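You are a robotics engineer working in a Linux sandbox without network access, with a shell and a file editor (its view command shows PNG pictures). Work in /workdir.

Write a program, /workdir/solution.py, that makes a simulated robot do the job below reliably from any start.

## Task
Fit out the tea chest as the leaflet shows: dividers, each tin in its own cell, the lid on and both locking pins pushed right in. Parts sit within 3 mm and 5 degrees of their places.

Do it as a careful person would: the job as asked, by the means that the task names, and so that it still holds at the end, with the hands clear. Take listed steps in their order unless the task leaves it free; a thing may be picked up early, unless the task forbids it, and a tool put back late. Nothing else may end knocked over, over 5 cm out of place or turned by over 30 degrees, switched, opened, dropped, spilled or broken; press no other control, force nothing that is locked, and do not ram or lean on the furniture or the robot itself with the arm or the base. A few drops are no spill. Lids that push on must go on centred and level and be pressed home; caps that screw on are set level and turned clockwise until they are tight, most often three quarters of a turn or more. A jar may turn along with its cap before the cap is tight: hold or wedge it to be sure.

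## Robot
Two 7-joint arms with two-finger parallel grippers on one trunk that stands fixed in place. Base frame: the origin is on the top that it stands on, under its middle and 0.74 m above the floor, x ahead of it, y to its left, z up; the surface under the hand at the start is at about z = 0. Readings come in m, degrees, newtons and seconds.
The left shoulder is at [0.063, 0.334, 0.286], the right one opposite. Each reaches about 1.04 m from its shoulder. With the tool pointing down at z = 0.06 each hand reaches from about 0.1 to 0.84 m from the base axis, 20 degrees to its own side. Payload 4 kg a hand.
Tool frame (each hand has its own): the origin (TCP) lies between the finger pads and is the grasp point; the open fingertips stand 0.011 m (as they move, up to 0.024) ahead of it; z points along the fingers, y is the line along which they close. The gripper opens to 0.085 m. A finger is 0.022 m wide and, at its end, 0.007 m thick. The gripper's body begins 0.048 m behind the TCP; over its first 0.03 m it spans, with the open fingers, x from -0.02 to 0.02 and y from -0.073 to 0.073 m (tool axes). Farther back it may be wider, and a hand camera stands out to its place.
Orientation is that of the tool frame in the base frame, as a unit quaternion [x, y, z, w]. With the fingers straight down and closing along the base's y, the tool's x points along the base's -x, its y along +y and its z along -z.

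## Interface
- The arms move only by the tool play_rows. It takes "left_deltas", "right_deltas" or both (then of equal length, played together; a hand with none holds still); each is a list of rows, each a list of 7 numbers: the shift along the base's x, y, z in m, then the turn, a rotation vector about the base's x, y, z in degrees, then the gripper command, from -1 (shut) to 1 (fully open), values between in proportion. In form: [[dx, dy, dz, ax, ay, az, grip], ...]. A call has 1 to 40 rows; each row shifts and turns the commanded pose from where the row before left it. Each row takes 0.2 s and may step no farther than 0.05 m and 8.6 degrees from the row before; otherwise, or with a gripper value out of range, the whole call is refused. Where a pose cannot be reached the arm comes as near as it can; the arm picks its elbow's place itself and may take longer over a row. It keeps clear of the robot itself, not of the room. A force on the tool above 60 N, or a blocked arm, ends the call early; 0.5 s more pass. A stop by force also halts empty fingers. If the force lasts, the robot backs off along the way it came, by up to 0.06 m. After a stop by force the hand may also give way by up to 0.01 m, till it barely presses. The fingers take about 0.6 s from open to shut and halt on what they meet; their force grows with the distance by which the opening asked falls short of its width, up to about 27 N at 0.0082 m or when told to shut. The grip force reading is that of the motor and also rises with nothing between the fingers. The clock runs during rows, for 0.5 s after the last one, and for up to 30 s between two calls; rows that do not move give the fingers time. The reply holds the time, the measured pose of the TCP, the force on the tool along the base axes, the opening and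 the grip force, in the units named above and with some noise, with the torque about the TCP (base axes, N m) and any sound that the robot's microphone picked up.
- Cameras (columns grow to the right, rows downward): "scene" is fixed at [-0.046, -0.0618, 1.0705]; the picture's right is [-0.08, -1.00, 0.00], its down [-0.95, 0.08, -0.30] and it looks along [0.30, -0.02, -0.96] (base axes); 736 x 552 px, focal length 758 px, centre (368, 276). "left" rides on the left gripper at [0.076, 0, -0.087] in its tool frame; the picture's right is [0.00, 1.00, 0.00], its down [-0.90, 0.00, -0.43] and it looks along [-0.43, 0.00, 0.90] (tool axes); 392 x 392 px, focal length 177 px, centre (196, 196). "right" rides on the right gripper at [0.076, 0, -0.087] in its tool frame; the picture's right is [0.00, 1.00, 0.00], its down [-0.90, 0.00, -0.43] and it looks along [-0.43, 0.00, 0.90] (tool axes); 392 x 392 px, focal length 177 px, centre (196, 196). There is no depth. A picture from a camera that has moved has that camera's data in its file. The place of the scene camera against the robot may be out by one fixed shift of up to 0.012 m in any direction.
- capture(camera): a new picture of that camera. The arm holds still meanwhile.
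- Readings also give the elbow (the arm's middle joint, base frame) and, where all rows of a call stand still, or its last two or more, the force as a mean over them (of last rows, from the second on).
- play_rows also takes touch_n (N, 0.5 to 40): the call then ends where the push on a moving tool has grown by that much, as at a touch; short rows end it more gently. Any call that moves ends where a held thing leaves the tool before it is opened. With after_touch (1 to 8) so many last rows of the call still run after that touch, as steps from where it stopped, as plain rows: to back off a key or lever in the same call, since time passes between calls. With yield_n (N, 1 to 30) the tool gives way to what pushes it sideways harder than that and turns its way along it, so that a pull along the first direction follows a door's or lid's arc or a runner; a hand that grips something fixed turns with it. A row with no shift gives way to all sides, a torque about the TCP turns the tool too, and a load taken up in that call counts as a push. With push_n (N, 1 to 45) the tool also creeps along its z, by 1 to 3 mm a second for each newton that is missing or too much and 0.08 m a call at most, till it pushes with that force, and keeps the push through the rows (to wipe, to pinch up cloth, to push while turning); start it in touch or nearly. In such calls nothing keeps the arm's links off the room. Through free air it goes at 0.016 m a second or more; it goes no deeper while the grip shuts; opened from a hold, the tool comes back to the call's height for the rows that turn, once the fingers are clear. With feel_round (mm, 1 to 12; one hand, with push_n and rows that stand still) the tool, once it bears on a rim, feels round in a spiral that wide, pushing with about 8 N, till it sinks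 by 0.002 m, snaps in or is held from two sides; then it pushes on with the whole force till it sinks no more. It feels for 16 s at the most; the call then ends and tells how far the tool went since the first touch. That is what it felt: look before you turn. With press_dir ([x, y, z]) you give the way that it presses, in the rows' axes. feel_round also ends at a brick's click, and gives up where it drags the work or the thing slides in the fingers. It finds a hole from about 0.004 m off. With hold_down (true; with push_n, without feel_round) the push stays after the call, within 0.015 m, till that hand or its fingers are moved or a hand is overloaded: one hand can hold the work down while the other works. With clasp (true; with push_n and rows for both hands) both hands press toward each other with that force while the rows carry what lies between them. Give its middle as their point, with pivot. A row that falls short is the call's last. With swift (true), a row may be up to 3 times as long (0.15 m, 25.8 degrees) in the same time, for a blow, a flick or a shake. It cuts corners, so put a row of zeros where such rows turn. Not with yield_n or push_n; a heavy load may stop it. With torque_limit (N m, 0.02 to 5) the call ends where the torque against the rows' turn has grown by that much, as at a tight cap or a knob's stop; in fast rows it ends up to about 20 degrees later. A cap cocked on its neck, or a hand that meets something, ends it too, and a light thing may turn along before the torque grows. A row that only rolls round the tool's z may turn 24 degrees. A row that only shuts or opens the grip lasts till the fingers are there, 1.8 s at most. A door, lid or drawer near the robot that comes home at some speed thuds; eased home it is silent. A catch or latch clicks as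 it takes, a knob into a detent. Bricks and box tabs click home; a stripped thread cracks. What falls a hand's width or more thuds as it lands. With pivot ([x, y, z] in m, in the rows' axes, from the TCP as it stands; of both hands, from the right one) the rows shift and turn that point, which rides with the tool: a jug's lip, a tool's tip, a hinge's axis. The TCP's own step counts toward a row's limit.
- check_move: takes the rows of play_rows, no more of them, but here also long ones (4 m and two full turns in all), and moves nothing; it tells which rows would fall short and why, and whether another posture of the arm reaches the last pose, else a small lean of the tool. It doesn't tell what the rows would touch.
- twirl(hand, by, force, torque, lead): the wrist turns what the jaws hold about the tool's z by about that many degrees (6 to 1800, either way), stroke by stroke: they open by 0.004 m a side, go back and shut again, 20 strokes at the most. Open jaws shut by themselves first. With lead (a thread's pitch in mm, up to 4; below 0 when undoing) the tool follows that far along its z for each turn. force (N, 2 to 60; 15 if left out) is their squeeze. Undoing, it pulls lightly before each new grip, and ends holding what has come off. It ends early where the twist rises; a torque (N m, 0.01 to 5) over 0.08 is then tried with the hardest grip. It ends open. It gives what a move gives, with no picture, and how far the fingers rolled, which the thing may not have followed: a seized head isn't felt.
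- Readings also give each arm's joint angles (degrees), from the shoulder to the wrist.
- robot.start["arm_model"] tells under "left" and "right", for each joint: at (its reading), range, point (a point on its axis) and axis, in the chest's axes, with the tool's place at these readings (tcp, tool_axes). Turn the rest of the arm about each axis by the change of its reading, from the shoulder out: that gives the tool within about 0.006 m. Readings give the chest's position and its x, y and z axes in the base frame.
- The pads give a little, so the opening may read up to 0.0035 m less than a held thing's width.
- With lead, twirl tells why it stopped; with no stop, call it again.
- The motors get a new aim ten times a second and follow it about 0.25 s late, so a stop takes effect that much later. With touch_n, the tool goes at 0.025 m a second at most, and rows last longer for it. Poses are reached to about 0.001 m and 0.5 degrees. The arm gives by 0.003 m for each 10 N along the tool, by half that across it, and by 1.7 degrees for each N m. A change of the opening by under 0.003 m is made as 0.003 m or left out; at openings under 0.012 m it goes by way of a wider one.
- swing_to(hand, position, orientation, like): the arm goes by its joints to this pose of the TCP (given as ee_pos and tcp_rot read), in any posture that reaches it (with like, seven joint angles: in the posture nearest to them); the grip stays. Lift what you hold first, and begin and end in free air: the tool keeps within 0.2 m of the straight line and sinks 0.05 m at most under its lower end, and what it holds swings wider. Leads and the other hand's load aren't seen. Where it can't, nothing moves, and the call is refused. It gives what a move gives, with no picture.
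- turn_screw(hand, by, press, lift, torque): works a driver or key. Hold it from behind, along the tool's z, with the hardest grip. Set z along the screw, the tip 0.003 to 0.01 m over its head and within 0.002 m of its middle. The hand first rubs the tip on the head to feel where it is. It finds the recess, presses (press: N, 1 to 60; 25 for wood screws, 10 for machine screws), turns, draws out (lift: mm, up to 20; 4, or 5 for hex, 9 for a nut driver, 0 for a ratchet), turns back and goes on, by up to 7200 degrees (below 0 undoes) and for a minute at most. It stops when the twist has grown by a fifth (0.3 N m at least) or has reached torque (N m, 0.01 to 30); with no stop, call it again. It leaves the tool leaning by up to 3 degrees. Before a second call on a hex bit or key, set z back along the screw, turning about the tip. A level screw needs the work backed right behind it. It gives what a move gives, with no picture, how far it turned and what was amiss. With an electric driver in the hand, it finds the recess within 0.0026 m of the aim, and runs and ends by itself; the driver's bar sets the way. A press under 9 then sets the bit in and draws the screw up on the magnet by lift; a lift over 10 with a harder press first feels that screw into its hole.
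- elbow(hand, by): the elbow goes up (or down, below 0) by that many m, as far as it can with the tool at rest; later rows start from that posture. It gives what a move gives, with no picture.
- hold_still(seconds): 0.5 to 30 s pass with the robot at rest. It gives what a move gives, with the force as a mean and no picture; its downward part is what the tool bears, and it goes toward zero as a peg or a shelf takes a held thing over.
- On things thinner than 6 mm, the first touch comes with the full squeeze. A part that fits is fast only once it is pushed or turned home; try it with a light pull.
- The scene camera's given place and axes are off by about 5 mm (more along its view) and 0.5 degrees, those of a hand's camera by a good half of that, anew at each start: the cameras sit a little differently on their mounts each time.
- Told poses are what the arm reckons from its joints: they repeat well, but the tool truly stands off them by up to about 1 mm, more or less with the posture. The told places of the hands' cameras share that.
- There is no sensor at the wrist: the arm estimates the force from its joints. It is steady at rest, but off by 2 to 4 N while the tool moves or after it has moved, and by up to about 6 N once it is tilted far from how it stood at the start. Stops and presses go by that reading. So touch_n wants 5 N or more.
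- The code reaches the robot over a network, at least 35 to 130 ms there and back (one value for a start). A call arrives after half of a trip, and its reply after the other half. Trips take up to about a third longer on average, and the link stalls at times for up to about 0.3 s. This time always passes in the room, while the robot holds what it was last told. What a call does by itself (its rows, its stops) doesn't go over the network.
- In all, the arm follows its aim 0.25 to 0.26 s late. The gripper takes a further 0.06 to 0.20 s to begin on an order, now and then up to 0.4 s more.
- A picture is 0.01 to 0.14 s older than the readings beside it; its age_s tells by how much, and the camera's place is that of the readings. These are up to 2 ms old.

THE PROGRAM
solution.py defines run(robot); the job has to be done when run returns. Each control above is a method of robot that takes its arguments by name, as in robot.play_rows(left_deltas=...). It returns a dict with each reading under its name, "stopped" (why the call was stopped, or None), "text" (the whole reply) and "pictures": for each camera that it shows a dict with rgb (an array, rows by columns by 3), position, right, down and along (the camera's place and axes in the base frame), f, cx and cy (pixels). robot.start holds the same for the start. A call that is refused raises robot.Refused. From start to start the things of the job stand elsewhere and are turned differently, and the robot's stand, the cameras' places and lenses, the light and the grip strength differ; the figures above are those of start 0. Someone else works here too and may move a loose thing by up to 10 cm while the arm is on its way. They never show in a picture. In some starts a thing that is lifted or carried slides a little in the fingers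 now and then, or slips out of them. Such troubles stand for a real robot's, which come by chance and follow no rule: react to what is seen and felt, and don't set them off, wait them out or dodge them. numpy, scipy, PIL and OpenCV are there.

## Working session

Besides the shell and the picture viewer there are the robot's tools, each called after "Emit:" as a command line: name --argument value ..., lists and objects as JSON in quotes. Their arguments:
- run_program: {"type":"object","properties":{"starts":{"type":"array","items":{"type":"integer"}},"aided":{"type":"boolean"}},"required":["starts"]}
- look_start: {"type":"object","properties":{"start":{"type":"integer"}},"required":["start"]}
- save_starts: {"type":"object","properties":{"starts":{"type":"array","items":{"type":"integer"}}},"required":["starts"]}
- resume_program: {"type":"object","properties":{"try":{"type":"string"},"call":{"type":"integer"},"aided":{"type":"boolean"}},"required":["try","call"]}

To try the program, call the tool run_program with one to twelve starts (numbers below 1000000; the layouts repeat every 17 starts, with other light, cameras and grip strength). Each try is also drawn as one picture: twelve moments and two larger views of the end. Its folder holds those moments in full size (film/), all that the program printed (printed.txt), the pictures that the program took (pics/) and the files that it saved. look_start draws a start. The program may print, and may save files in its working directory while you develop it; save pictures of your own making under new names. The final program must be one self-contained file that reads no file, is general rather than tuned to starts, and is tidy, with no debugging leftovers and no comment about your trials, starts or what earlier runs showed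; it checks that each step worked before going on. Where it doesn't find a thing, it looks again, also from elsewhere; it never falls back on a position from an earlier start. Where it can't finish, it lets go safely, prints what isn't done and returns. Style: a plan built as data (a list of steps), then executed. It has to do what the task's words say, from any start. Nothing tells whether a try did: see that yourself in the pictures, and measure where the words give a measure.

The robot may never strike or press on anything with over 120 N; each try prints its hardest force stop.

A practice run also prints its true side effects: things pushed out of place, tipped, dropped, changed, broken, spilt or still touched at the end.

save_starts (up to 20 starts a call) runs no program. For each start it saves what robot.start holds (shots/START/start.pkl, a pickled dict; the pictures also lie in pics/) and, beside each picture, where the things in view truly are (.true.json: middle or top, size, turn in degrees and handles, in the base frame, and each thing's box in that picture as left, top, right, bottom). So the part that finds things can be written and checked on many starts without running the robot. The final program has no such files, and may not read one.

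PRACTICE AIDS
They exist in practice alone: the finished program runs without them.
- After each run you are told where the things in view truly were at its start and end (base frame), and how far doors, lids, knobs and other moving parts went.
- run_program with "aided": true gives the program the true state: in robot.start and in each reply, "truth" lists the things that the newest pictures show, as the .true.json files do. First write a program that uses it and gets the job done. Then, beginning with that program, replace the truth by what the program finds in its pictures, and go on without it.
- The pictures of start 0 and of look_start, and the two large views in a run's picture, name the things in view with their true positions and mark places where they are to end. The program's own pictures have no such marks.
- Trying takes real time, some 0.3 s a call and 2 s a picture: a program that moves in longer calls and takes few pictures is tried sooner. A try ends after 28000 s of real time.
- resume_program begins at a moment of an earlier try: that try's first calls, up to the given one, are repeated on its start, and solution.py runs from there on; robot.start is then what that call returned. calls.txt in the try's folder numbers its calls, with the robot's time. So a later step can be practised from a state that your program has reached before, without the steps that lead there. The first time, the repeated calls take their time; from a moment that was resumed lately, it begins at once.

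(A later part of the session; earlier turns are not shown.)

```bash
cd /workdir && cat src/d2_vision.py
```

```text
# ---------------------------------------------------------------- fitting shapes to pictures

Evidence = namedtuple("Evidence", "owner by_part by_camera outline offset strength length")
Found = namedtuple("Found", "T support seen")
LOOSE = np.array([0.02, 0.02, 0.02, 0.3, 0.3, 0.3])
ON_ITS_SIDE = np.array([0.02, 0.02, 0.02, 1e-3, 0.05, 0.3])
IN_ITS_HOLE = np.array([0.01, 4e-4, 2e-4, 1e-3, 0.05, 0.02])
FLAT = np.array([0.02, 0.02, 1e-4, 2e-4, 2e-4, 0.3])
ONE_VIEW = np.array([0.02, 0.02, 0.02, 2e-3, 2e-3, 0.03])
HARDLY_TURNED = np.array([0.02, 0.02, 0.02, 0.025, 0.025, 0.025])
SEARCH = ((14, 400), (11, 120), (8, 50), (6, 24), (4, 12), (3, 8), (2, 8), (1.5, 8))
POLISH = ((4, 8), (3, 8), (2, 8), (1.5, 8), (1.5, 8))
TAPS = np.linspace(-1.5, 1.5, 19)
FAR = 9.0
SWELL = 0.6
SURE = 0.3
TINT = 70


def band(values, lo, hi, softness):
    return np.clip(np.minimum(values - lo, hi - values) / softness + 0.5, 0, 1)


def lookup(image, uv, interpolation=cv2.INTER_LINEAR):
    """An image's values at any array of pixel positions."""
    flat = uv.reshape(-1, 2).astype(np.float32)
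    padded = np.vstack([flat, np.zeros((1024 - len(flat) % 1024, 2), np.float32)]).reshape(-1, 1024, 2)
    values = cv2.remap(image, padded, None, interpolation, borderMode=cv2.BORDER_REPLICATE)
    return values.reshape(-1, *image.shape[2:])[:len(flat)].reshape(uv.shape[:-1] + image.shape[2:])


def gradient_products(image):
    gx, gy = (np.atleast_3d(cv2.Sobel(image, -1, *order, ksize=1)) for order in ((1, 0), (0, 1)))
    return np.dstack([(gx * gx).sum(2), (gx * gy).sum(2), (gy * gy).sum(2)])


def told_pose(picture):
    axes = np.array([picture[key] for key in ("right", "down", "along")]).T
    return pose(picture["position"], Rotation.from_matrix(axes).as_matrix())


class Camera:
    """A hand camera: how it truly sits against its told place, and its colour cast."""

    def __init__(self, mount):
        self.mount, self.correction = mount, np.eye(4)
        self.greys = []

    def balanced(self, rgb):
        """The picture scaled so that the bare table is about (1, 1, 1)."""
        pixels = cv2.blur(rgb, (3, 3))[::3, ::3].reshape(-1, 3).astype(np.float32)
        brightest = pixels.max(1)
        grey = pixels[(pixels.min(1) > 0.75 * brightest) & (brightest > 80) & (brightest < 250)]
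        if len(grey) > len(pixels) / 8 or not self.greys:
            self.greys.append(np.median(grey if len(grey) else pixels, 0))
        return rgb.astype(np.float32) / np.median(self.greys, 0).astype(np.float32)


class View:
    """One picture, with the furniture and the parts of the robot that stood in its way."""

    def __init__(self, picture, camera, tool, gap, blockers):
        self.told, self.camera, self.tool, self.gap = told_pose(picture), camera, tool, gap
        self.blockers = blockers + moved(tool, finger_boxes(gap))
        self.f, self.centre = picture["f"], np.array([picture["cx"], picture["cy"]]) - 0.5
        self.rgb = camera.balanced(np.asarray(picture["rgb"]))
        self.size = np.array(self.rgb.shape[1::-1])
        self.hsv = cv2.cvtColor(cv2.GaussianBlur(self.rgb, (0, 0), 0.8), cv2.COLOR_RGB2HSV)
        self.slopes, self.backdrop = {}, None

    @property
    def T(self):
        return self.told @ self.camera.correction

    def bearing(self, point):
        """The direction from a point to the camera."""
        return unit(self.T[:3, 3] - point)

    def pixels(self, local):
        return self.f * local[..., :2] / np.maximum(local[..., 2:], 1e-3) + self.centre

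    def project(self, points):
        local = apply(inv(self.T), points)
        return self.pixels(local), local[..., 2]

    def likeness(self, colour):
        """How well each pixel suits a colour, from 0 to 1."""
        hue, spread, saturation, value = COLOURS[colour]
        h, s, v = cv2.split(self.hsv)
        return (band((h - hue + 180) % 360 - 180, -spread, spread, 6) * band(s, *saturation, 0.08)
                * band(v, *value, 0.12))

    def slope(self, blur):
        """The colour gradient's products xx, xy and yy, in units of the picture's grain."""
        if blur not in self.slopes:
            smooth = np.sqrt(self.rgb + 0.05)
            smooth = cv2.GaussianBlur(cv2.medianBlur(smooth, 5) if blur > 1 else smooth, (0, 0), blur)
            products = gradient_products(smooth)
            self.slopes[blur] = products / np.median(products[..., 0] + products[..., 2])
        return self.slopes[blur]

    def draw_depths(self, depths, boxes):
        for box in moved(inv(self.T), boxes):
            half = box.half + box.radius * 0.9
            corners = apply(box.T, CORNERS * half)
            if corners[:, 2].max() < 0.02:
                continue
            uv = self.pixels(corners)
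            (u0, v0), (u1, v1) = np.clip([uv.min(0), uv.max(0) + 2], 0, self.size).astype(int)
            u, v = ((np.arange(a, b) - c) / self.f for a, b, c in zip((u0, v0), (u1, v1), self.centre))
            enter, leave = np.float32(0), np.float32(np.inf)
            for axis, h in zip(box.T[:3, :3].T, half):
                ray = np.add.outer(np.float32(v * axis[1]), np.float32(u * axis[0] + axis[2])) + 1e-12
                a, b = np.float32(axis @ box.T[:3, 3] - h) / ray, np.float32(axis @ box.T[:3, 3] + h) / ray
                enter, leave = np.maximum(enter, np.minimum(a, b)), np.minimum(leave, np.maximum(a, b))
            patch = depths[v0:v1, u0:u1]
            np.minimum(patch, enter, out=patch, where=(leave > enter) & (enter > 0))
        return depths

    def depths(self, boxes):
        """The depth of the nearest known thing at each pixel, with a small margin round each."""
        if self.backdrop is None:
            self.backdrop = self.draw_depths(np.full(self.size[::-1], FAR, np.float32), self.blockers)
            balls = linkage_balls(round(self.gap / MM))
            for (u, v), z, radius in zip(*self.project(apply(self.tool, balls[:, :3])), balls[:, 3]):
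                if z > 0.03 and radius < 0.02:
                    cv2.circle(self.backdrop, (int(u), int(v)), int(self.f * radius / z), 0, -1)
        return cv2.erode(self.draw_depths(self.backdrop.copy(), boxes), np.ones((3, 3), np.uint8))

    def shows(self, uv, depth, depths):
        inside = (depth > 0.02) & (uv > 3).all(-1) & (uv < self.size - 4).all(-1)
        return inside & (lookup(depths, uv, cv2.INTER_NEAREST) > depth - 3 * MM)


class Sight:
    """A view made ready for finding one colour among known things."""

    def __init__(self, view, colour, boxes):
        self.view, self.depths, self.likeness = view, view.depths(boxes), view.likeness(colour)
        self.tinted, self.layers = colour == "ivory", {}

    def layer(self, blur):
        """The slopes and the likeness. Ivory differs from the table by its tint alone, so that counts as an edge."""
        if blur not in self.layers:
            slope, likeness = self.view.slope(blur), cv2.GaussianBlur(self.likeness, (0, 0), blur)
            if self.tinted:
                slope = slope + TINT * blur * gradient_products(likeness)
            self.layers[blur] = np.dstack([slope, likeness])
        return self.layers[blur]

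    def evidence(self, shape, poses, reach):
        """For each edge sample in sight, how far off the best picture edge lies within reach pixels."""
        view = self.view
        count = max(70, len(shape.edges.points) * 8 // max(8, len(poses)))
        points, tangents, faces, smooth, lengths = (column[:count] for column in shape.edges)
        relative = inv(view.T) @ poses
        eyes = inv(relative)[:, :3, 3]
        facing = np.einsum("hi,mki->hmk", eyes, faces) > np.einsum("mi,mki->mk", points, faces)
        outline = facing[..., 0] != facing[..., 1]
        owner, k = np.nonzero(outline | (facing[..., 0] & ~smooth))
        R = relative[owner, :3, :3]
        local = np.einsum("nij,nj->ni", R, points[k]) + relative[owner, :3, 3]
        uv = view.pixels(local)
        ok = view.shows(uv, local[:, 2], self.depths)
        if len(shape.solids) > 1:
            ok &= ~hidden(points[k], eyes[owner], shape.solids)
        owner, k, R, local, uv = owner[ok], k[ok], R[ok], local[ok], uv[ok]

        across = np.cross(tangents[k], unit(eyes[owner] - points[k]))
        length = lengths[k] * np.linalg.norm(across, axis=1) * view.f / local[:, 2] * len(shape.edges.points) / len(points)
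        across = unit(across) * np.where(np.einsum("ni,nki->n", across, faces[k]) < 0, -1, 1)[:, None]
        seen_across = np.einsum("nij,nj->ni", R, across)
        normal = unit(seen_across[:, :2])
        gain = view.f / (local[:, 2:] * np.linalg.norm(seen_across[:, :2], axis=1, keepdims=True) + 1e-9)
        return Evidence(owner, gain * np.c_[across, np.cross(points[k], across)],
                        -gain * np.c_[seen_across, np.cross(local, seen_across)], outline[owner, k],
                        *self.best_edge(uv, normal, outline[owner, k], reach), length)

    def best_edge(self, uv, normal, outline, reach):
        """Searches along each outward normal for an edge with the part's colour on its inner side."""
        span = max(reach, 3)
        taps = (TAPS * span).astype(np.float32)
        layer = self.layer(0.8 if reach < 5 else 1.3 if reach < 10 else 2.0)
        xx, xy, yy, likeness = np.moveaxis(lookup(layer, uv[:, None] + taps[:, None] * normal[:, None]), -1, 0)
        nx, ny = normal.T[:, :, None].astype(np.float32)
        power = (nx * nx * xx + 2 * nx * ny * xy + ny * ny * yy)
        clean = np.maximum(0, 3 * power - 2 * (xx + yy))[:, 3:-3]
        inner, outer = likeness[:, :-6], likeness[:, 6:]
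        suits = np.where(outline[:, None], inner * (1 - 0.55 * outer), 0.45 * np.minimum(inner, outer))
        peak = (power[:, 3:-3] >= power[:, 2:-4]) & (power[:, 3:-3] > power[:, 4:-2])
        response = peak * clean / (clean + 6) * (0.12 + 0.88 * suits)
        best = (response * np.exp(-0.5 * (taps[3:-3] / (0.7 * reach)) ** 2)).argmax(1)
        each = np.arange(len(uv))
        a, b, c = (np.sqrt(np.maximum(power[each, best + i], 0)) for i in (2, 3, 4))
        nudge = np.clip(0.5 * (a - c) / np.minimum(a - 2 * b + c, -1e-6), -0.5, 0.5)
        return taps[best + 3] + nudge * (taps[1] - taps[0]), response[each, best]


def trust(evidence, reach):
    return evidence.length * evidence.strength / (1 + (2.5 * evidence.offset / reach) ** 2) / reach ** 2


def prior_along(R, freedom):
    """The prior for a pose that is free by so much along and about the axes of a frame in which it is turned by R."""
    to_frame = np.kron(np.eye(2), R)
    return to_frame.T @ np.diag(freedom ** -2.0) @ to_frame


def fit(shape, poses, sights, stages=POLISH, freedom=LOOSE):
    """Draws each pose onto the edges in the pictures, and returns the best ones in order.

    A stage is (reach in pixels, poses kept). Freedom tells how far a pose may stray, along and
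    about the shape's own axes, or is the matrix of that prior. A seventh unknown is how far
    the lens makes outlines swell.
    """
    poses = np.array(poses).reshape(-1, 4, 4)
    strayed = np.zeros((len(poses), 7))
    prior = block_diag(np.diag(freedom ** -2.0) if freedom.ndim == 1 else freedom, SWELL ** -2)
    for reach, keep in stages:
        found = Evidence(*map(np.concatenate, zip(*[sight.evidence(shape, poses, reach) for sight in sights])))
        total = csr_matrix((np.ones(len(found.owner)), (found.owner, np.arange(len(found.owner)))),
                           (len(poses), len(found.owner)))
        J = np.c_[found.by_part, found.outline]
        weighted = J * trust(found, reach)[:, None]
        normal = (total @ (weighted[:, :, None] * J[:, None, :]).reshape(-1, 49)).reshape(-1, 7, 7) + prior
        step = np.linalg.solve(normal, (total @ (weighted * found.offset[:, None]) - strayed @ prior)[..., None])[..., 0]
        left = found.offset - np.einsum("ni,ni->n", J, step[found.owner])
        seen = total @ found.length
        support = total @ (found.length * found.strength * np.exp(-0.5 * (left / (0.3 * reach + 0.3)) ** 2))
        support = support / (seen + 0.15 * seen.max() + 1e-9) * 1.15
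        order = np.argsort(-support)[:keep]
        step[:, 6] = 0
        poses, strayed = (poses @ twist(step[:, :6]))[order], (strayed + step)[order]
    return [Found(*values) for values in zip(poses, support[order], seen[order])]


def weight(found):
    """The length of edge that speaks for a fit, less what would be matched by chance."""
    return (found.support - 0.15) * found.seen


def scattered(T, step, heights=(0,)):
    """Poses all round one. Parallel edges close together can hold a single fit in the wrong place."""
    shifts = step * np.array(list(product((0, -1, 1, -2, 2), (0, -1, 1, -2, 2), heights)))
    return pose(shifts) @ T


def calibrate(camera, shape, T, sights):
    """Corrects a camera's mount from views all round a level shape. Returns the shape's pose and the mean support.

    The shape is first fitted to each view alone, and the pose and mount then made to agree with those fits.
    """
    def seen(poses, reach):
        return [sight.evidence(shape, own[None], reach) for sight, own in zip(sights, poses)]

    def solve(J, offsets, weights):
        step = np.linalg.solve(J.T * weights @ J + prior, J.T * weights @ offsets - prior @ strayed)
        return step, offsets - J @ step

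    prior = np.diag(np.r_[FLAT, 0.003, 0.003, 0.007, [0.006] * 3] ** -2.0)
    strayed = np.r_[np.zeros(6), untwist(camera.correction)]
    alone = [fit(shape, scattered(T, 4 * MM, (0, -2, 2)), [sight], SEARCH[2:], ONE_VIEW)[0].T for sight in sights]
    for reach in (None, 3, 2, 2, 1.5, 1.5):
        poses = [T] * len(sights) if reach else alone
        each = seen(poses, reach or 2)
        found = Evidence(*map(np.concatenate, zip(*each)))
        J = np.c_[found.by_part, found.by_camera]
        offsets = found.offset - np.concatenate([e.by_part @ untwist(inv(own) @ T) for e, own in zip(each, poses)])
        weights = trust(found, reach or 2)
        step, left = solve(J, offsets, weights)
        for scale in () if reach else (4, 3, 2, 1, 1):
            step, left = solve(J, offsets, weights / (1 + (left / scale) ** 2))
        strayed += step
        T, camera.correction = T @ twist(step[:6]), camera.correction @ twist(step[6:])
    return T, found.length * found.strength @ np.exp(-0.5 * (left / 0.75) ** 2) / found.length.sum()


def votes(sights, maps, points, radius):
    """How much each point looks like the middle of a patch of that radius in all of the maps."""
    total, count = np.zeros(len(points)), np.zeros(len(points))
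    for sight, image in zip(sights, maps):
        view, table = sight.view, cv2.integral(image)
        uv, depth = view.project(points)
        ok = view.shows(uv, depth - radius, sight.depths)
        means = []
        for scale in (1, 3):
            half = (scale * radius * view.f / depth[ok])[:, None]
            (u0, v0), (u1, v1) = (np.clip(uv[ok] + 1 + s * half + (s > 0), 0, view.size).astype(int).T for s in (-1, 1))
            means.append((table[v1, u1] - table[v0, u1] - table[v1, u0] + table[v0, u0]) / ((u1 - u0) * (v1 - v0)))
        weight = np.minimum(1, 0.3 / depth[ok]) ** 2
        total[ok] += weight * np.sqrt(np.maximum(0, means[0] - 0.8 * means[1]))
        count[ok] += weight
    return total / (count + 0.4)


def dark_print(sight):
    """Where dark print stands on a pale ground: all that tells a white thing from the table."""
    grey = cv2.GaussianBlur(sight.view.rgb.mean(2), (0, 0), 0.7)
    ground = cv2.morphologyEx(grey, cv2.MORPH_CLOSE, np.ones((9, 9)))
    pale = cv2.erode(cv2.morphologyEx(sight.likeness, cv2.MORPH_CLOSE, np.ones((3, 3))), np.ones((7, 7)))
    dark = cv2.morphologyEx(cv2.blur(1 - grey / (ground + 0.02), (3, 3)), cv2.MORPH_OPEN, np.ones((3, 3)))
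    unexplained = cv2.erode(sight.depths, np.ones((9, 9))) >= FAR
    return unexplained * pale * np.clip(14 * dark - 0.5, 0, 1)


def lettering(T, sights):
    """How much more print shows where a tin at this pose has print than where it is plain."""
    means = []
    for patches in (TIN_PRINTED, TIN_PLAIN):
        points, normals = apply(T, patches[:, :3]), patches[:, 3:] @ T[:3, :3].T
        total, count = 0.0, 3.0
        for sight in sights:
            uv, depth = sight.view.project(points)
            facing = np.einsum("ni,ni->n", normals, sight.view.bearing(points))
            weight = sight.view.shows(uv, depth, sight.depths) * np.clip(facing - 0.25, 0, 1) * (0.2 / depth) ** 2
            xx, _, yy = lookup(sight.view.slope(0.8), uv).T
            total, count = total + weight @ ((xx + yy) / (xx + yy + 12)), count + weight.sum()
        means.append(total / count)
    return means[0] - means[1]


def notches(slots, T, sights):
    """How much more a divider's slots stand out from the wood beside them than if it lay the other way up."""
    points = np.array([slots, slots * (1, 1, -1)]) + np.outer([0, -7.5 * MM, 7.5 * MM], EX)[:, None, None]
    total, count = 0.0, 0.3
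    for sight in sights:
        uv, depth = sight.view.project(apply(T, points))
        facing = abs(T[:3, 1] @ sight.view.bearing(T[:3, 3]))
        weight = sight.view.shows(uv, depth, sight.depths).all((0, 1)) * facing * (0.2 / depth[0, 0]) ** 2
        colours = np.sqrt(lookup(sight.view.rgb, uv) + 0.05)
        this_way, other_way = np.minimum(1, 4 * np.linalg.norm(colours[1:] - colours[0], axis=-1).min(0))
        total, count = total + weight @ (this_way - other_way), count + weight.sum()
    return total / count


def peaks(points, scores, spacing, count):
    chosen, scores = [], scores.copy()
    while len(chosen) < count and scores.max() > 0.08:
        chosen.append(points[scores.argmax()])
        scores[np.linalg.norm((points - chosen[-1])[:, :2], axis=1) < spacing] = 0
    return chosen


def guesses(shape, point, ground):
    """Poses of a shape lying in any way with its middle over a point, and level all round it."""
    poses = pose(R=[turn(EZ, yaw) for yaw in range(0, 180, 18)])[:, None] @ shape.rests
    poses[..., :2, 3] += point[:2] - apply(poses, shape.middle)[..., :2]
    ring = pose(np.array([turn(EZ, angle) @ EX * min(0.7 * shape.girth, 0.025) for angle in range(0, 360, 60)]))
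    return raised(np.vstack([*poses, *(ring[:, None] @ poses[:, 0])]), ground + 5 * MM)


def settled(shape, T, slack):
    """The pose set square if it lies on a face to within slack degrees, and lifted out of the table."""
    up = T[2, :3]
    face = np.eye(3)[np.abs(up).argmax()] * np.sign(up[np.abs(up).argmax()])
    if up @ face > np.cos(np.radians(slack)):
        T = T @ pose(shape.middle) @ twist([0, 0, 0, *np.cross(face, up)]) @ pose(-shape.middle)
    return raised(T, max(0, -lowest(T, shape.hull)))


def filled(shape, T, sights):
    """The share of a pose's inside that shows the colour sought."""
    box = shape.solids[0]
    points = apply(T @ box.T, np.random.default_rng(0).uniform(-0.95, 0.95, (150, 3)) * box.half)
    shares = []
    for sight in sights:
        uv, depth = sight.view.project(points)
        shares.append(lookup(sight.likeness, uv[sight.view.shows(uv, depth, sight.depths)]))
    shares = np.concatenate(shares)
    return shares.sum() / (len(shares) + 10)


def shown_share(points, sights):
    """How much each point shows the colour sought, over the views in which nothing hides it."""
    total, count = 0.0, 1e-6
    for sight in sights:
        uv, depth = sight.view.project(points)
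        shown = sight.view.shows(uv, depth, sight.depths)
        total, count = total + shown * lookup(sight.likeness, uv), count + shown
    return total / count


def colour_share(colour, points, normal, views):
    """The share of some points on a flat face that shows a colour, over the views that face it."""
    shares = [lookup(view.likeness(colour), view.project(points)[0]).mean()
              for view in views if view.bearing(points[0]) @ normal > 0.3]
    return np.mean(shares) if shares else 0.0
```

```bash
cd /workdir && cat src/e_kin.py src/f_arm.py src/g_parts.py
```

```text
# ---------------------------------------------------------------- kinematics

def spin(axis, angles):
    """Rotation matrices about one axis, for an array of angles in radians."""
    K = np.cross(np.eye(3), axis)
    a = np.asarray(angles)[..., None, None]
    return np.eye(3) + np.sin(a) * K + (1 - np.cos(a)) * (K @ K)


def euler_zyz(R, sign):
    return np.stack([np.arctan2(sign * R[..., 1, 2], sign * R[..., 0, 2]),
                     sign * np.arccos(np.clip(R[..., 2, 2], -1, 1)),
                     np.arctan2(sign * R[..., 2, 1], -sign * R[..., 2, 0])], -1)


class Chain:
    """Forward and inverse kinematics of one arm. Joint angles are in degrees."""

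    def __init__(self, model, origin):
        self.limits = np.array(model["range"], float)
        self.axes = unit(model["axis"])
        self.points = np.array(model["point"]) + origin
        rotation = Rotation.from_matrix(np.array(model["tool_axes"]).T).as_matrix()
        self.tool = pose(np.array(model["tcp"]) + origin, rotation)
        self.tool, self.points, self.axes = self.forward(-np.array(model["at"]))
        self.signs = np.sign(self.axes[:, 1] + self.axes[:, 2])
        self.shoulder = np.r_[self.points[0, :2], self.points[1, 2]]
        self.upper, self.fore = np.diff(self.points[[1, 3, 5], 2])
        self.hand = self.tool[2, 3] - self.points[5, 2]

    def forward(self, q):
        """The tool's pose and each joint's point and axis, for any array of postures."""
        q = np.radians(q)
        R = np.broadcast_to(np.eye(3), q.shape[:-1] + (3, 3))
        t = np.zeros(q.shape[:-1] + (3,))
        points, axes = [], []
        for j in range(7):
            points.append(R @ self.points[j] + t)
            axes.append(R @ self.axes[j])
            R = R @ spin(self.axes[j], q[..., j])
            t = points[-1] - R @ self.points[j]
        T = np.zeros(q.shape[:-1] + (4, 4))
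        T[..., :3, :3] = R @ self.tool[:3, :3]
        T[..., :3, 3] = R @ self.tool[:3, 3] + t
        T[..., 3, 3] = 1
        return T, np.stack(points, -2), np.stack(axes, -2)

    def settle(self, q, T, steps=4):
        """The postures nearest to q that reach the poses T, and the distance left."""
        for _ in range(steps):
            now, points, axes = self.forward(q)
            D = T[..., :3, :3] @ np.swapaxes(now[..., :3, :3], -1, -2)
            angle = 0.5 * (D[..., [2, 0, 1], [1, 2, 0]] - D[..., [1, 2, 0], [2, 0, 1]])
            error = np.concatenate([T[..., :3, 3] - now[..., :3, 3], 0.3 * angle], -1)
            Jt = np.concatenate([np.cross(axes, now[..., None, :3, 3] - points), 0.3 * axes], -1)
            gram = np.swapaxes(Jt, -1, -2) @ Jt + 1e-4 * np.eye(6)
            q = q + np.degrees(Jt @ np.linalg.solve(gram, error[..., None]))[..., 0]
        return q, np.linalg.norm(error, axis=-1)

    def postures(self, T, swivels):
        """Postures for the poses T: one for each elbow swivel and shoulder branch."""
        T = T[..., None, :, :]
        span = T[..., :3, 3] - self.hand * T[..., :3, 2] - self.shoulder
        d = np.clip(np.linalg.norm(span, axis=-1, keepdims=True), 0.15, self.upper + self.fore - 0.002)
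        n = unit(span)
        along = (self.upper ** 2 - self.fore ** 2 + d ** 2) / (2 * d)
        up = unit(EZ - n * n[..., 2:])
        psi = np.radians(swivels)[:, None]
        elbow = along * n + np.sqrt(self.upper ** 2 - along ** 2) * (np.cos(psi) * up + np.sin(psi) * np.cross(n, up))
        z, fore = unit(elbow), unit(d * n - elbow)
        y = unit(np.cross(z, fore))
        upper = np.stack([np.cross(y, z), y, z], -1)
        bend = np.arccos(np.clip((z * fore).sum(-1), -1, 1))
        wrist = np.swapaxes(upper @ spin(EY, bend), -1, -2) @ T[..., :3, :3] @ self.tool[:3, :3].T
        q = np.concatenate([np.concatenate([euler_zyz(upper, s), bend[..., None], euler_zyz(wrist, 1)], -1)
                            for s in (1, -1)], -2)
        return np.degrees(q) * self.signs

    def slack(self, q):
        """Degrees left to the nearest joint limit."""
        return np.minimum(q - self.limits[:, 0], self.limits[:, 1] - q).min(-1)


# ---------------------------------------------------------------- moving one arm

SWIVELS = np.array([0.0, 15, -15, 30, -30, 48, -48])
JOINT_WEIGHTS = np.array([1.0, 1.0, 0.7, 0.7, 0.4, 0.4, 0.25])
PARKED = np.array([0.0, -12, 0, 50, 0, 62, 0])
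FOLDS = ((10, 90, 80), (-15, 115, 80), (-12, 50, 80), (-13, 135, 60), (-45, 110, 75))
CLUTTER_TOP, CRUISE = 0.09, 0.106
LINK_RADII = np.array([0.05, 0.05, 0.05, 0.07, 0.048, 0.045, 0.045, 0.062])


class Slipped(Setback):
    """The held part has left the fingers."""


class Arm:
    """One arm: its readings, its plain moves and its routes past the obstacles."""

    def __init__(self, robot, name, readings):
        self.robot, self.name, self.readings = robot, name, readings
        self.chain = Chain(robot.start["arm_model"][name], np.array(robot.start["chest position"]))
        self.side = np.sign(self.chain.shoulder[1])
        self.aim, self.opening = self.T, FULL_GAP
        self.load, self.least_gap = None, 0.0
        self.trail = [self.q]
        shoulder = self.chain.shoulder
        self.column = [capsule(shoulder * (1, 1, 0), shoulder, 0.05), capsule(shoulder - 0.03 * EZ, shoulder, 0.07)]

    def read(self, key):
        return np.array(self.readings[f"{self.name}_{key}"], float)

    @property
    def q(self):
        return self.read("joint angles")

    @property
    def T(self):
        return pose(self.read("ee_pos"), Rotation.from_quat(self.read("tcp_rot")).as_matrix())

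    @property
    def gap(self):
        return float(self.read("finger_gap"))

    @property
    def parked(self):
        return np.r_[(PARKED * self.chain.signs)[:6], self.q[6]]

    def links(self, q):
        points = self.chain.forward(q)[1]
        return self.column + [capsule(points[1], points[3], 0.06), capsule(points[3], points[5], 0.055)]

    def body(self, q, gap=FULL_GAP):
        """The whole arm in a posture, as an obstacle for the other one."""
        return self.links(q) + moved(self.chain.forward(q)[0], PALM + finger_boxes(gap))

    def balls(self):
        """The hand with what it holds, in the tool frame."""
        balls = hand_balls(self.gap)
        return balls if self.load is None else np.vstack([balls, self.load])

    # ---- plain moves

    def call(self, control, **arguments):
        reply = getattr(self.robot, control)(**arguments)
        self.readings.update({key: value for key, value in reply.items() if key.startswith(HANDS)})
        self.aim, stopped = self.T, reply["stopped"]
        if self.load is not None and (self.gap < self.least_gap or "left the tool" in (stopped or "")):
            self.load = None
            raise Slipped("it slipped out of the fingers")
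        return stopped

    def rows(self, shift, rotation, step, sway):
        count = int(max(2, np.ceil(np.linalg.norm(shift) / step), np.ceil(np.linalg.norm(rotation) / 5)))
        k = np.arange(count + 1)[:, None]
        path = k / count * shift
        if sway:
            round_line = np.c_[np.cos(k * np.pi / 4), np.sin(k * np.pi / 4)] @ aimed(shift)[:, :2].T
            path += sway * np.minimum(1, np.minimum(k, count - k) / 3) * round_line
        rest = [*(np.array(rotation) / count), 2 * self.opening / FULL_GAP - 1]
        return [[float(value) for value in (*row, *rest)] for row in np.diff(path, axis=0)]

    def shift(self, shift, rotation=(0, 0, 0), step=0.02, sway=0.0, **guards):
        """A move by so much, straight or swaying round its line. Returns why it was stopped, if it was.

        The tool comes to rest a little off its aim each time, so the aim is reckoned over several moves.
        """
        turned = Rotation.from_rotvec(rotation, degrees=True).as_matrix() @ self.aim[:3, :3]
        expected, rows = pose(self.aim[:3, 3] + shift, turned), self.rows(shift, rotation, step, sway)
        for i in range(0, len(rows), 40):
            stopped = self.call("play_rows", **{f"{self.name}_deltas": rows[i:i + 40]}, **guards)
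            if stopped:
                return stopped
        length, angle = apart(expected, self.T)
        if length < 1.5 * MM and angle < 1:
            self.aim = expected @ twist(0.45 * untwist(inv(expected) @ self.T))
        return None

    def move(self, T, **guards):
        rotation = Rotation.from_matrix(T[:3, :3] @ self.aim[:3, :3].T).as_rotvec(degrees=True)
        return self.shift(T[:3, 3] - self.aim[:3, 3], rotation, **guards)

    def go(self, T, **guards):
        """A straight move through what should be free air, repeated until the tool is there."""
        for _ in range(3):
            if self.move(T, **guards):
                raise Setback(f"the {self.name} hand met something")
            length, angle = apart(self.aim, T)
            if length < 0.45 * MM and angle < 0.25:
                return
        if length > 2 * MM or angle > 1.5:
            raise Setback(f"the {self.name} hand fell short of its aim")

    def rise(self):
        """Lifts the hand straight up until it is over everything on the table."""
        height = CRUISE - lowest(self.T, self.balls())
        if height > 2 * MM:
            self.shift(height * EZ)

    def set_gap(self, gap):
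        self.opening = float(np.clip(gap, 0, FULL_GAP))
        self.shift(np.zeros(3))

    def swing(self, q, splits=2):
        """Goes to a posture by the joints, in halves if the way is long or refused. False if that fails too."""
        T, halfway = self.chain.forward(q)[0], (self.q + q) / 2
        if np.abs(q - self.q)[:6].max() > 65:
            return self.swing(halfway, splits) and self.swing(q, splits)
        try:
            stopped = self.call("swing_to", hand=self.name, position=T[:3, 3].tolist(),
                                orientation=Rotation.from_matrix(T[:3, :3]).as_quat().tolist(), like=q.tolist())
        except self.robot.Refused:
            return splits > 0 and self.swing(halfway, splits - 1) and self.swing(q, splits - 1)
        if stopped:
            raise Setback(f"the {self.name} arm was stopped on its way")
        self.trail = self.trail[-9:] + [self.q]
        return np.abs(q - self.q).max() < 30

    # ---- postures and routes

    def link_room(self, q, walls):
        """The clearance of the upper arm and the forearm."""
        points = self.chain.forward(q)[1]
        shoulder, elbow, wrist = (points[..., j, None, :] for j in (1, 3, 5))
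        t = np.array([0.25, 0.5, 0.75, 1.0])[:, None]
        fore = elbow + t * (wrist - elbow)
        centres = np.concatenate([shoulder + t * (elbow - shoulder), fore], -2)
        return np.minimum(clearance(centres, LINK_RADII, walls), clearance(fore, LINK_RADII[4:], self.column))

    def postures(self, tracks, walls):
        """For each track of poses, the best posture at its first pose and how awkward the track is.

        The elbow keeps its swivel along a track. A track that cannot be followed costs infinity.
        """
        tracks = np.asarray(tracks)
        q = self.chain.postures(tracks, SWIVELS)
        span = np.linalg.norm(tracks[..., :3, 3] - self.chain.hand * tracks[..., :3, 2] - self.chain.shoulder, axis=-1)
        slack = self.chain.slack(q).min(1)
        fit = (slack > 4) & (np.abs(q[..., 2]) < 125).all(1) & (np.abs(np.diff(q, axis=1)) < 70).all((1, 3))
        stretch = self.chain.upper + self.chain.fore - span.max(1)[:, None]
        fit &= stretch > 0.012
        room = np.zeros(fit.shape)
        if fit.any():
            room[fit] = self.link_room(np.swapaxes(q, 1, 2)[fit], walls).min(1)
        wrist_slack = 175 - np.abs(q[..., 6]).max(1)
        cost = (np.maximum(0, 16 - slack) / 12 + np.maximum(0, 30 - wrist_slack) / 30 + (0.04 - room) * 30
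                + np.tile(np.abs(SWIVELS), 2) / 60 + np.abs(q[:, 0, :, 2]) / 150
                + np.maximum(0, 15 - q[..., 5].min(1)) / 20 + np.maximum(0, 0.03 - stretch) * 60)
        cost = np.where(fit & (room > 0.012), cost, np.inf)
        best, each = cost.argmin(1), np.arange(len(tracks))
        return q[each, 0, best], cost[each, best]

    def effort(self, q, start=None):
        return np.linalg.norm((q - (self.q if start is None else start)) * JOINT_WEIGHTS, axis=-1) / 100

    def room(self, q, walls, things):
        """The clearance of the whole arm in each of some postures."""
        hand = room_for(self.chain.forward(q)[0], self.balls(), walls + things + self.column, 0.025)
        return np.minimum(hand, self.link_room(q, walls))

    def waypoints(self, ends):
        """Postures by way of which one end may be reached from the other."""
        T = self.chain.forward(ends)[0]
        inward = unit((self.chain.shoulder + (0.35, -0.1 * self.side, 0) - T[:, :3, 3]) * (1, 1, 0))
        postures = []
        for height, pull in ((0.03, 0), (0.07, 0.02), (0.12, 0.06), (0.2, 0.12)):
            high = self.chain.settle(ends, pose(height * EZ + pull * inward) @ T, 8)[0]
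            middle = high.mean(0)
            postures += [*high, self.chain.settle(middle, raised(self.chain.forward(middle)[0], height), 8)[0]]
        for (lean, bend, nod), swing in product(FOLDS, (0, 0.5, 1)):
            ready = np.array([0, lean, 0, bend, 0, nod, 0]) * self.chain.signs
            postures += [np.r_[swing * end[0], ready[1:6], end[6]] for end in ends]
        chance = np.random.default_rng(0)
        between = ends[0] + chance.uniform(size=(40, 1)) * (ends[1] - ends[0])
        postures = np.vstack([postures, self.trail, between + chance.normal(0, 22, between.shape)])
        return postures[self.chain.slack(postures) > 2]

    def route(self, goal, walls, things):
        """The shortest chain of postures that leads to the goal with room to spare, or None."""
        ends = np.array([self.q, goal])
        vias = self.waypoints(ends)
        stops = np.vstack([ends, vias[self.room(vias, walls, things) > 0.018]])
        needs = np.minimum(0.012, self.room(stops, walls, things) - 2 * MM)
        lengths, clear = self.effort(stops[:, None], stops) + 0.15, set()
        for _ in range(600):
            onward, path = dijkstra(lengths, indices=1, return_predecessors=True)[1], [0]
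            if onward[0] < 0:
                break
            while path[-1] != 1:
                path.append(onward[path[-1]])
            for a, b in sorted(set(zip(path, path[1:])) - clear):
                count = 3 + int(np.abs((stops[b] - stops[a]) * np.maximum(JOINT_WEIGHTS, 0.5)).max() / 2)
                if self.room(np.linspace(stops[a], stops[b], count), walls, things).min() < needs[[a, b]].min():
                    lengths[a, b] = lengths[b, a] = np.inf
                    break
                clear.add((a, b))
            else:
                return stops[path[1:]]
        return None

    def travel(self, goal, walls, things):
        """Swings to a posture. False where there is no route or the robot refuses it."""
        stops = self.route(goal, walls, things)
        return stops is not None and all(self.swing(q) for q in stops)


# ---------------------------------------------------------------- the parts and the plan

class Grip(NamedTuple):
    T: np.ndarray  # the tool in the part's frame
    width: float
    cost: float
    by_feel: bool  # the fingertips first feel for what the part lies on
    give: float  # how much less than the width the shut fingers may read


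def pinches(tip, closing, approach, width, cost=0.0, by_feel=False, give=3.6):
    """The tool, either way round, with the ends of its pads on both sides of a point. All in mm."""
    place = np.multiply(tip, MM) - approach * fingertip(width * MM)
    return [Grip(pose(place, np.array([np.cross(y, approach), y, approach]).T), width * MM, cost, by_feel, give * MM)
            for y in (closing, -closing)]


def leaning(closing, angle):
    return turn(closing, angle) @ -EZ


def end_grips(x):
    """Grips that leave a divider's middle free: across its edges from either side, and by its faces."""
    across = [pinches(((x + off) * end, 1.3 * side, 0), EZ, side * EY, 40, abs(off) / 20, True, 1.2)
              for off, end, side in product((0, 14, -10), (1, -1), (1, -1))]
    faces = [pinches((x * end, 0, z), EY, leaning(EY, angle), 4.6, 0.5) for end in (1, -1)
             for z, angles in ((6, range(-60, 61, 30)), (-6, (120, 150, -150, -120))) for angle in angles]
    return [grip for pair in across + faces for grip in pair]


TIN_GRIPS = [grip for closing, width in ((EX, 47), (EY, 37)) for angle in range(-180, 180, 15)
             for height, cost in ((21.5, 0.5), (17.5, 0), (6, 0), (-6, 0), (-17.5, 0.2))
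             if abs(angle) < 35 and height > 10 or abs(angle) > 20 and height < 20
             for grip in pinches((0, 0, height), closing, leaning(closing, angle), width, cost)]
TIN_GRIPS += [grip for approach in (turn(EZ, angle) @ EX for angle in range(0, 360, 15))
              for grip in pinches(0 * approach, EZ, approach, 63, 0.5)]
DIVIDER_GRIPS = [grip for angle in range(-45, 46, 15) for height, cost in ((4, 0), (9, 0.5))
                 for grip in pinches((0, 0, height), EY, leaning(EY, angle), 4.6, cost)]
LID_GRIPS = [grip for closing in (turn(EZ, yaw) @ EY for yaw in range(0, 180, 30)) for angle in (0, 15, -15)
             for grip in pinches((0, 0, 54), closing, leaning(closing, angle), 26, abs(angle) / 15)]
PIN_GRIPS = [grip._replace(cost=angle / 10 + 3 * (grip.T[0, 0] < 0)) for angle in (0, 10)
             for grip in pinches((13.5, 0, -2.5), EY, leaning(EY, angle), 12, by_feel=True, give=1.0)]


class Kind(NamedTuple):
    """How one kind of part is found and fitted. Directions and poses are in its own frame."""
    shape: Shape
    heights: tuple  # at which its middle is sought
    lookalikes: np.ndarray  # poses that a first fit may have mistaken for the right one
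    freedom: np.ndarray = LOOSE
    seated_freedom: np.ndarray = LOOSE
    slack: float = 4  # a smaller tilt than this is taken for none
    face: np.ndarray = 0 * EY  # the normal of a face that should not be seen edge-on
    way_up: Callable = None  # from a pose and sights; below zero if the part lies the other way up
    rival: Shape = None  # another part of the same colour
    holder: list = []  # the rack or cradle that it comes in
    racked_height: float = 0.0  # at which it is taken to stand upright unless the pictures clearly speak against it
    grips: list = []
    passing_grips: list = []  # from which the other hand can take it over
    openings: tuple = (18 * MM, 9 * MM)  # how much wider than the part the fingers come to it
    blind_strokes: int = 0  # how many are tried before the other camera measures the part in the fingers
    way_out: np.ndarray = EZ
    stroke: float = 0.06  # from outside its place to home
    mouth: tuple = (0.05, 0.036)  # how far short of home it may catch, in stages
    sways: tuple = (0, 0, 0.8 * MM, 1.2 * MM, 1.6 * MM)  # through that stretch, stroke by stroke
    inside: float = 0.013  # this near to home it cannot have caught on the way in
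    firm: float = 16  # newtons that press it home
    push_point: tuple = (0, 0, 0)  # for the shut fingertips, in mm


QUARTER_TURNS = pose(R=[LEVEL, turn(EZ, 90)])
# A divider may be mistaken for one that is slid along it, swung about one of its long edges, or the other way up.
SLID_OR_SWUNG = np.vstack([pose(np.outer(np.arange(-70, 71, 10) * MM, EX))]
                          + [[pose(z * EZ, turn(EX, angle)) @ pose(-z * EZ) for angle in range(20, 360, 20)]
                             for z in (0.02, -0.02)])
SLID_OR_SWUNG = np.vstack([SLID_OR_SWUNG, SLID_OR_SWUNG @ pose(R=turn(EX, 180))])
SLID_FLAT = np.vstack([pose((x, y, 0)) @ QUARTER_TURNS for x, y in product(np.arange(-75, 76, 15) * MM, repeat=2)])
SPUN = np.array([pose(x * EX, turn(EZ, yaw)) @ pose(-x * EX) for x in (0.0075, 0.0015) for yaw in range(0, 360, 20)])
THE_CHEST = Kind(CHEST, (0.035,), QUARTER_TURNS, FLAT)
LONG = Kind(LONG_DIVIDER, (0.006, 0.022, 0.04), SLID_OR_SWUNG, slack=1.5, face=EY,
            way_up=lambda T, sights: notches(LONG_SLOTS, T, sights) + 0.1, rival=SHORT_DIVIDER,
            holder=[block((44 * end, -23, -29), (56 * end, 23, -8)) for end in (1, -1)],
            racked_height=0.029, grips=DIVIDER_GRIPS, passing_grips=end_grips(55), push_point=(0, 0, 20))
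SHORT = LONG._replace(shape=SHORT_DIVIDER, rival=LONG_DIVIDER, passing_grips=end_grips(52),
                      way_up=lambda T, sights: notches(SHORT_SLOTS, T, sights) + 0.1)
TEA_TIN = Kind(TIN, (0.025, 0.044, 0.062, 0.071), QUARTER_TURNS,
               way_up=lambda T, sights: lettering(T, sights) + 0.1 * T[2, 2], grips=TIN_GRIPS, blind_strokes=1,
               push_point=(0, 0, TIN_HALF[2]))
THE_LID = Kind(LID, (0.04, 0.07), SLID_FLAT, slack=2, grips=LID_GRIPS, openings=(26 * MM,), stroke=0.04,
               mouth=(0.02, 0.01), inside=0.006, push_point=(0, 0, KNOB_TOP))
LOCKING_PIN = Kind(PIN, (0.006, 0.018), SPUN, ON_ITS_SIDE, IN_ITS_HOLE, 14,
                   holder=[block((2, -12, -19), (13, 12, -PIN_RADIUS))], racked_height=0.019,
                   grips=PIN_GRIPS, openings=(7 * MM,), blind_strokes=3, way_out=EX, stroke=0.018, mouth=(13.5 * MM, 7.5 * MM, 1.5 * MM),
                   sways=(0.8 * MM, 1.2 * MM, 1.6 * MM), inside=3.5 * MM, firm=10, push_point=(PIN_HEAD + 11, 0, -7))

Step = namedtuple("Step", "name kind colour place")


def in_chest(x, y, z, yaw):
    """A pose in the chest's frame, from mm: x runs from the brass plate to the back, y to the left."""
    return pose(np.multiply((x, y, z), MM), turn(EZ, yaw))


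def tin_step(colour, x, y):
    return Step(f"{colour} tin", TEA_TIN, colour, in_chest(x, y, CHEST_FLOOR + TIN_HALF[2], 90))


# In the leaflet's order. The outer tins of a row go in first, which leaves room for the fingers.
PLAN = [
    Step("back long divider", LONG, "maple", in_chest(22.5, 0, CHEST_FLOOR + 20, 90)),
    Step("front long divider", LONG, "maple", in_chest(-22.5, 0, CHEST_FLOOR + 20, 90)),
    Step("left short divider", SHORT, "maple", in_chest(0, 27.5, CHEST_FLOOR + 20, 0)),
    Step("right short divider", SHORT, "maple", in_chest(0, -27.5, CHEST_FLOOR + 20, 0)),
    tin_step("red", 45, 55), tin_step("yellow", 45, -55), tin_step("blue", 45, 0),
    tin_step("green", 0, 55), tin_step("orange", 0, -55), tin_step("black", 0, 0),
    tin_step("purple", -45, 55), tin_step("pink", -45, -55), tin_step("white", -45, 0),
    Step("lid", THE_LID, "walnut", in_chest(0, 0, LID_SEAT, 0)),
    Step("left pin", LOCKING_PIN, "ivory", in_chest(0, LID_HALF[1], LID_SEAT + HOLE_HEIGHT, 90)),
    Step("right pin", LOCKING_PIN, "ivory", in_chest(0, -LID_HALF[1], LID_SEAT + HOLE_HEIGHT, -90)),
]
# The pins fit loosely, so work on one may shake the other out.
LOOK_AGAIN = ["left pin", "right pin"]


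class Part:
    """A thing of the job and where it is believed to be: on the table, in a hand or in the chest."""

    def __init__(self, step):
        self.name, self.kind, self.colour, self.place = step
        self.shape = self.kind.shape
        self.carrier, self.local = None, None
        self.decoys = []  # places at which it was sought in vain

    @property
    def T(self):
        return self.local if self.carrier is None else self.carrier.T @ self.local

    @property
    def middle(self):
        return apply(self.T, self.shape.middle)

    @property
    def boxes(self):
        return [] if self.local is None else moved(self.T, self.shape.solids)

    def believe(self, T, carrier=None):
        self.carrier, self.local = carrier, T if carrier is None else inv(carrier.T) @ T
```

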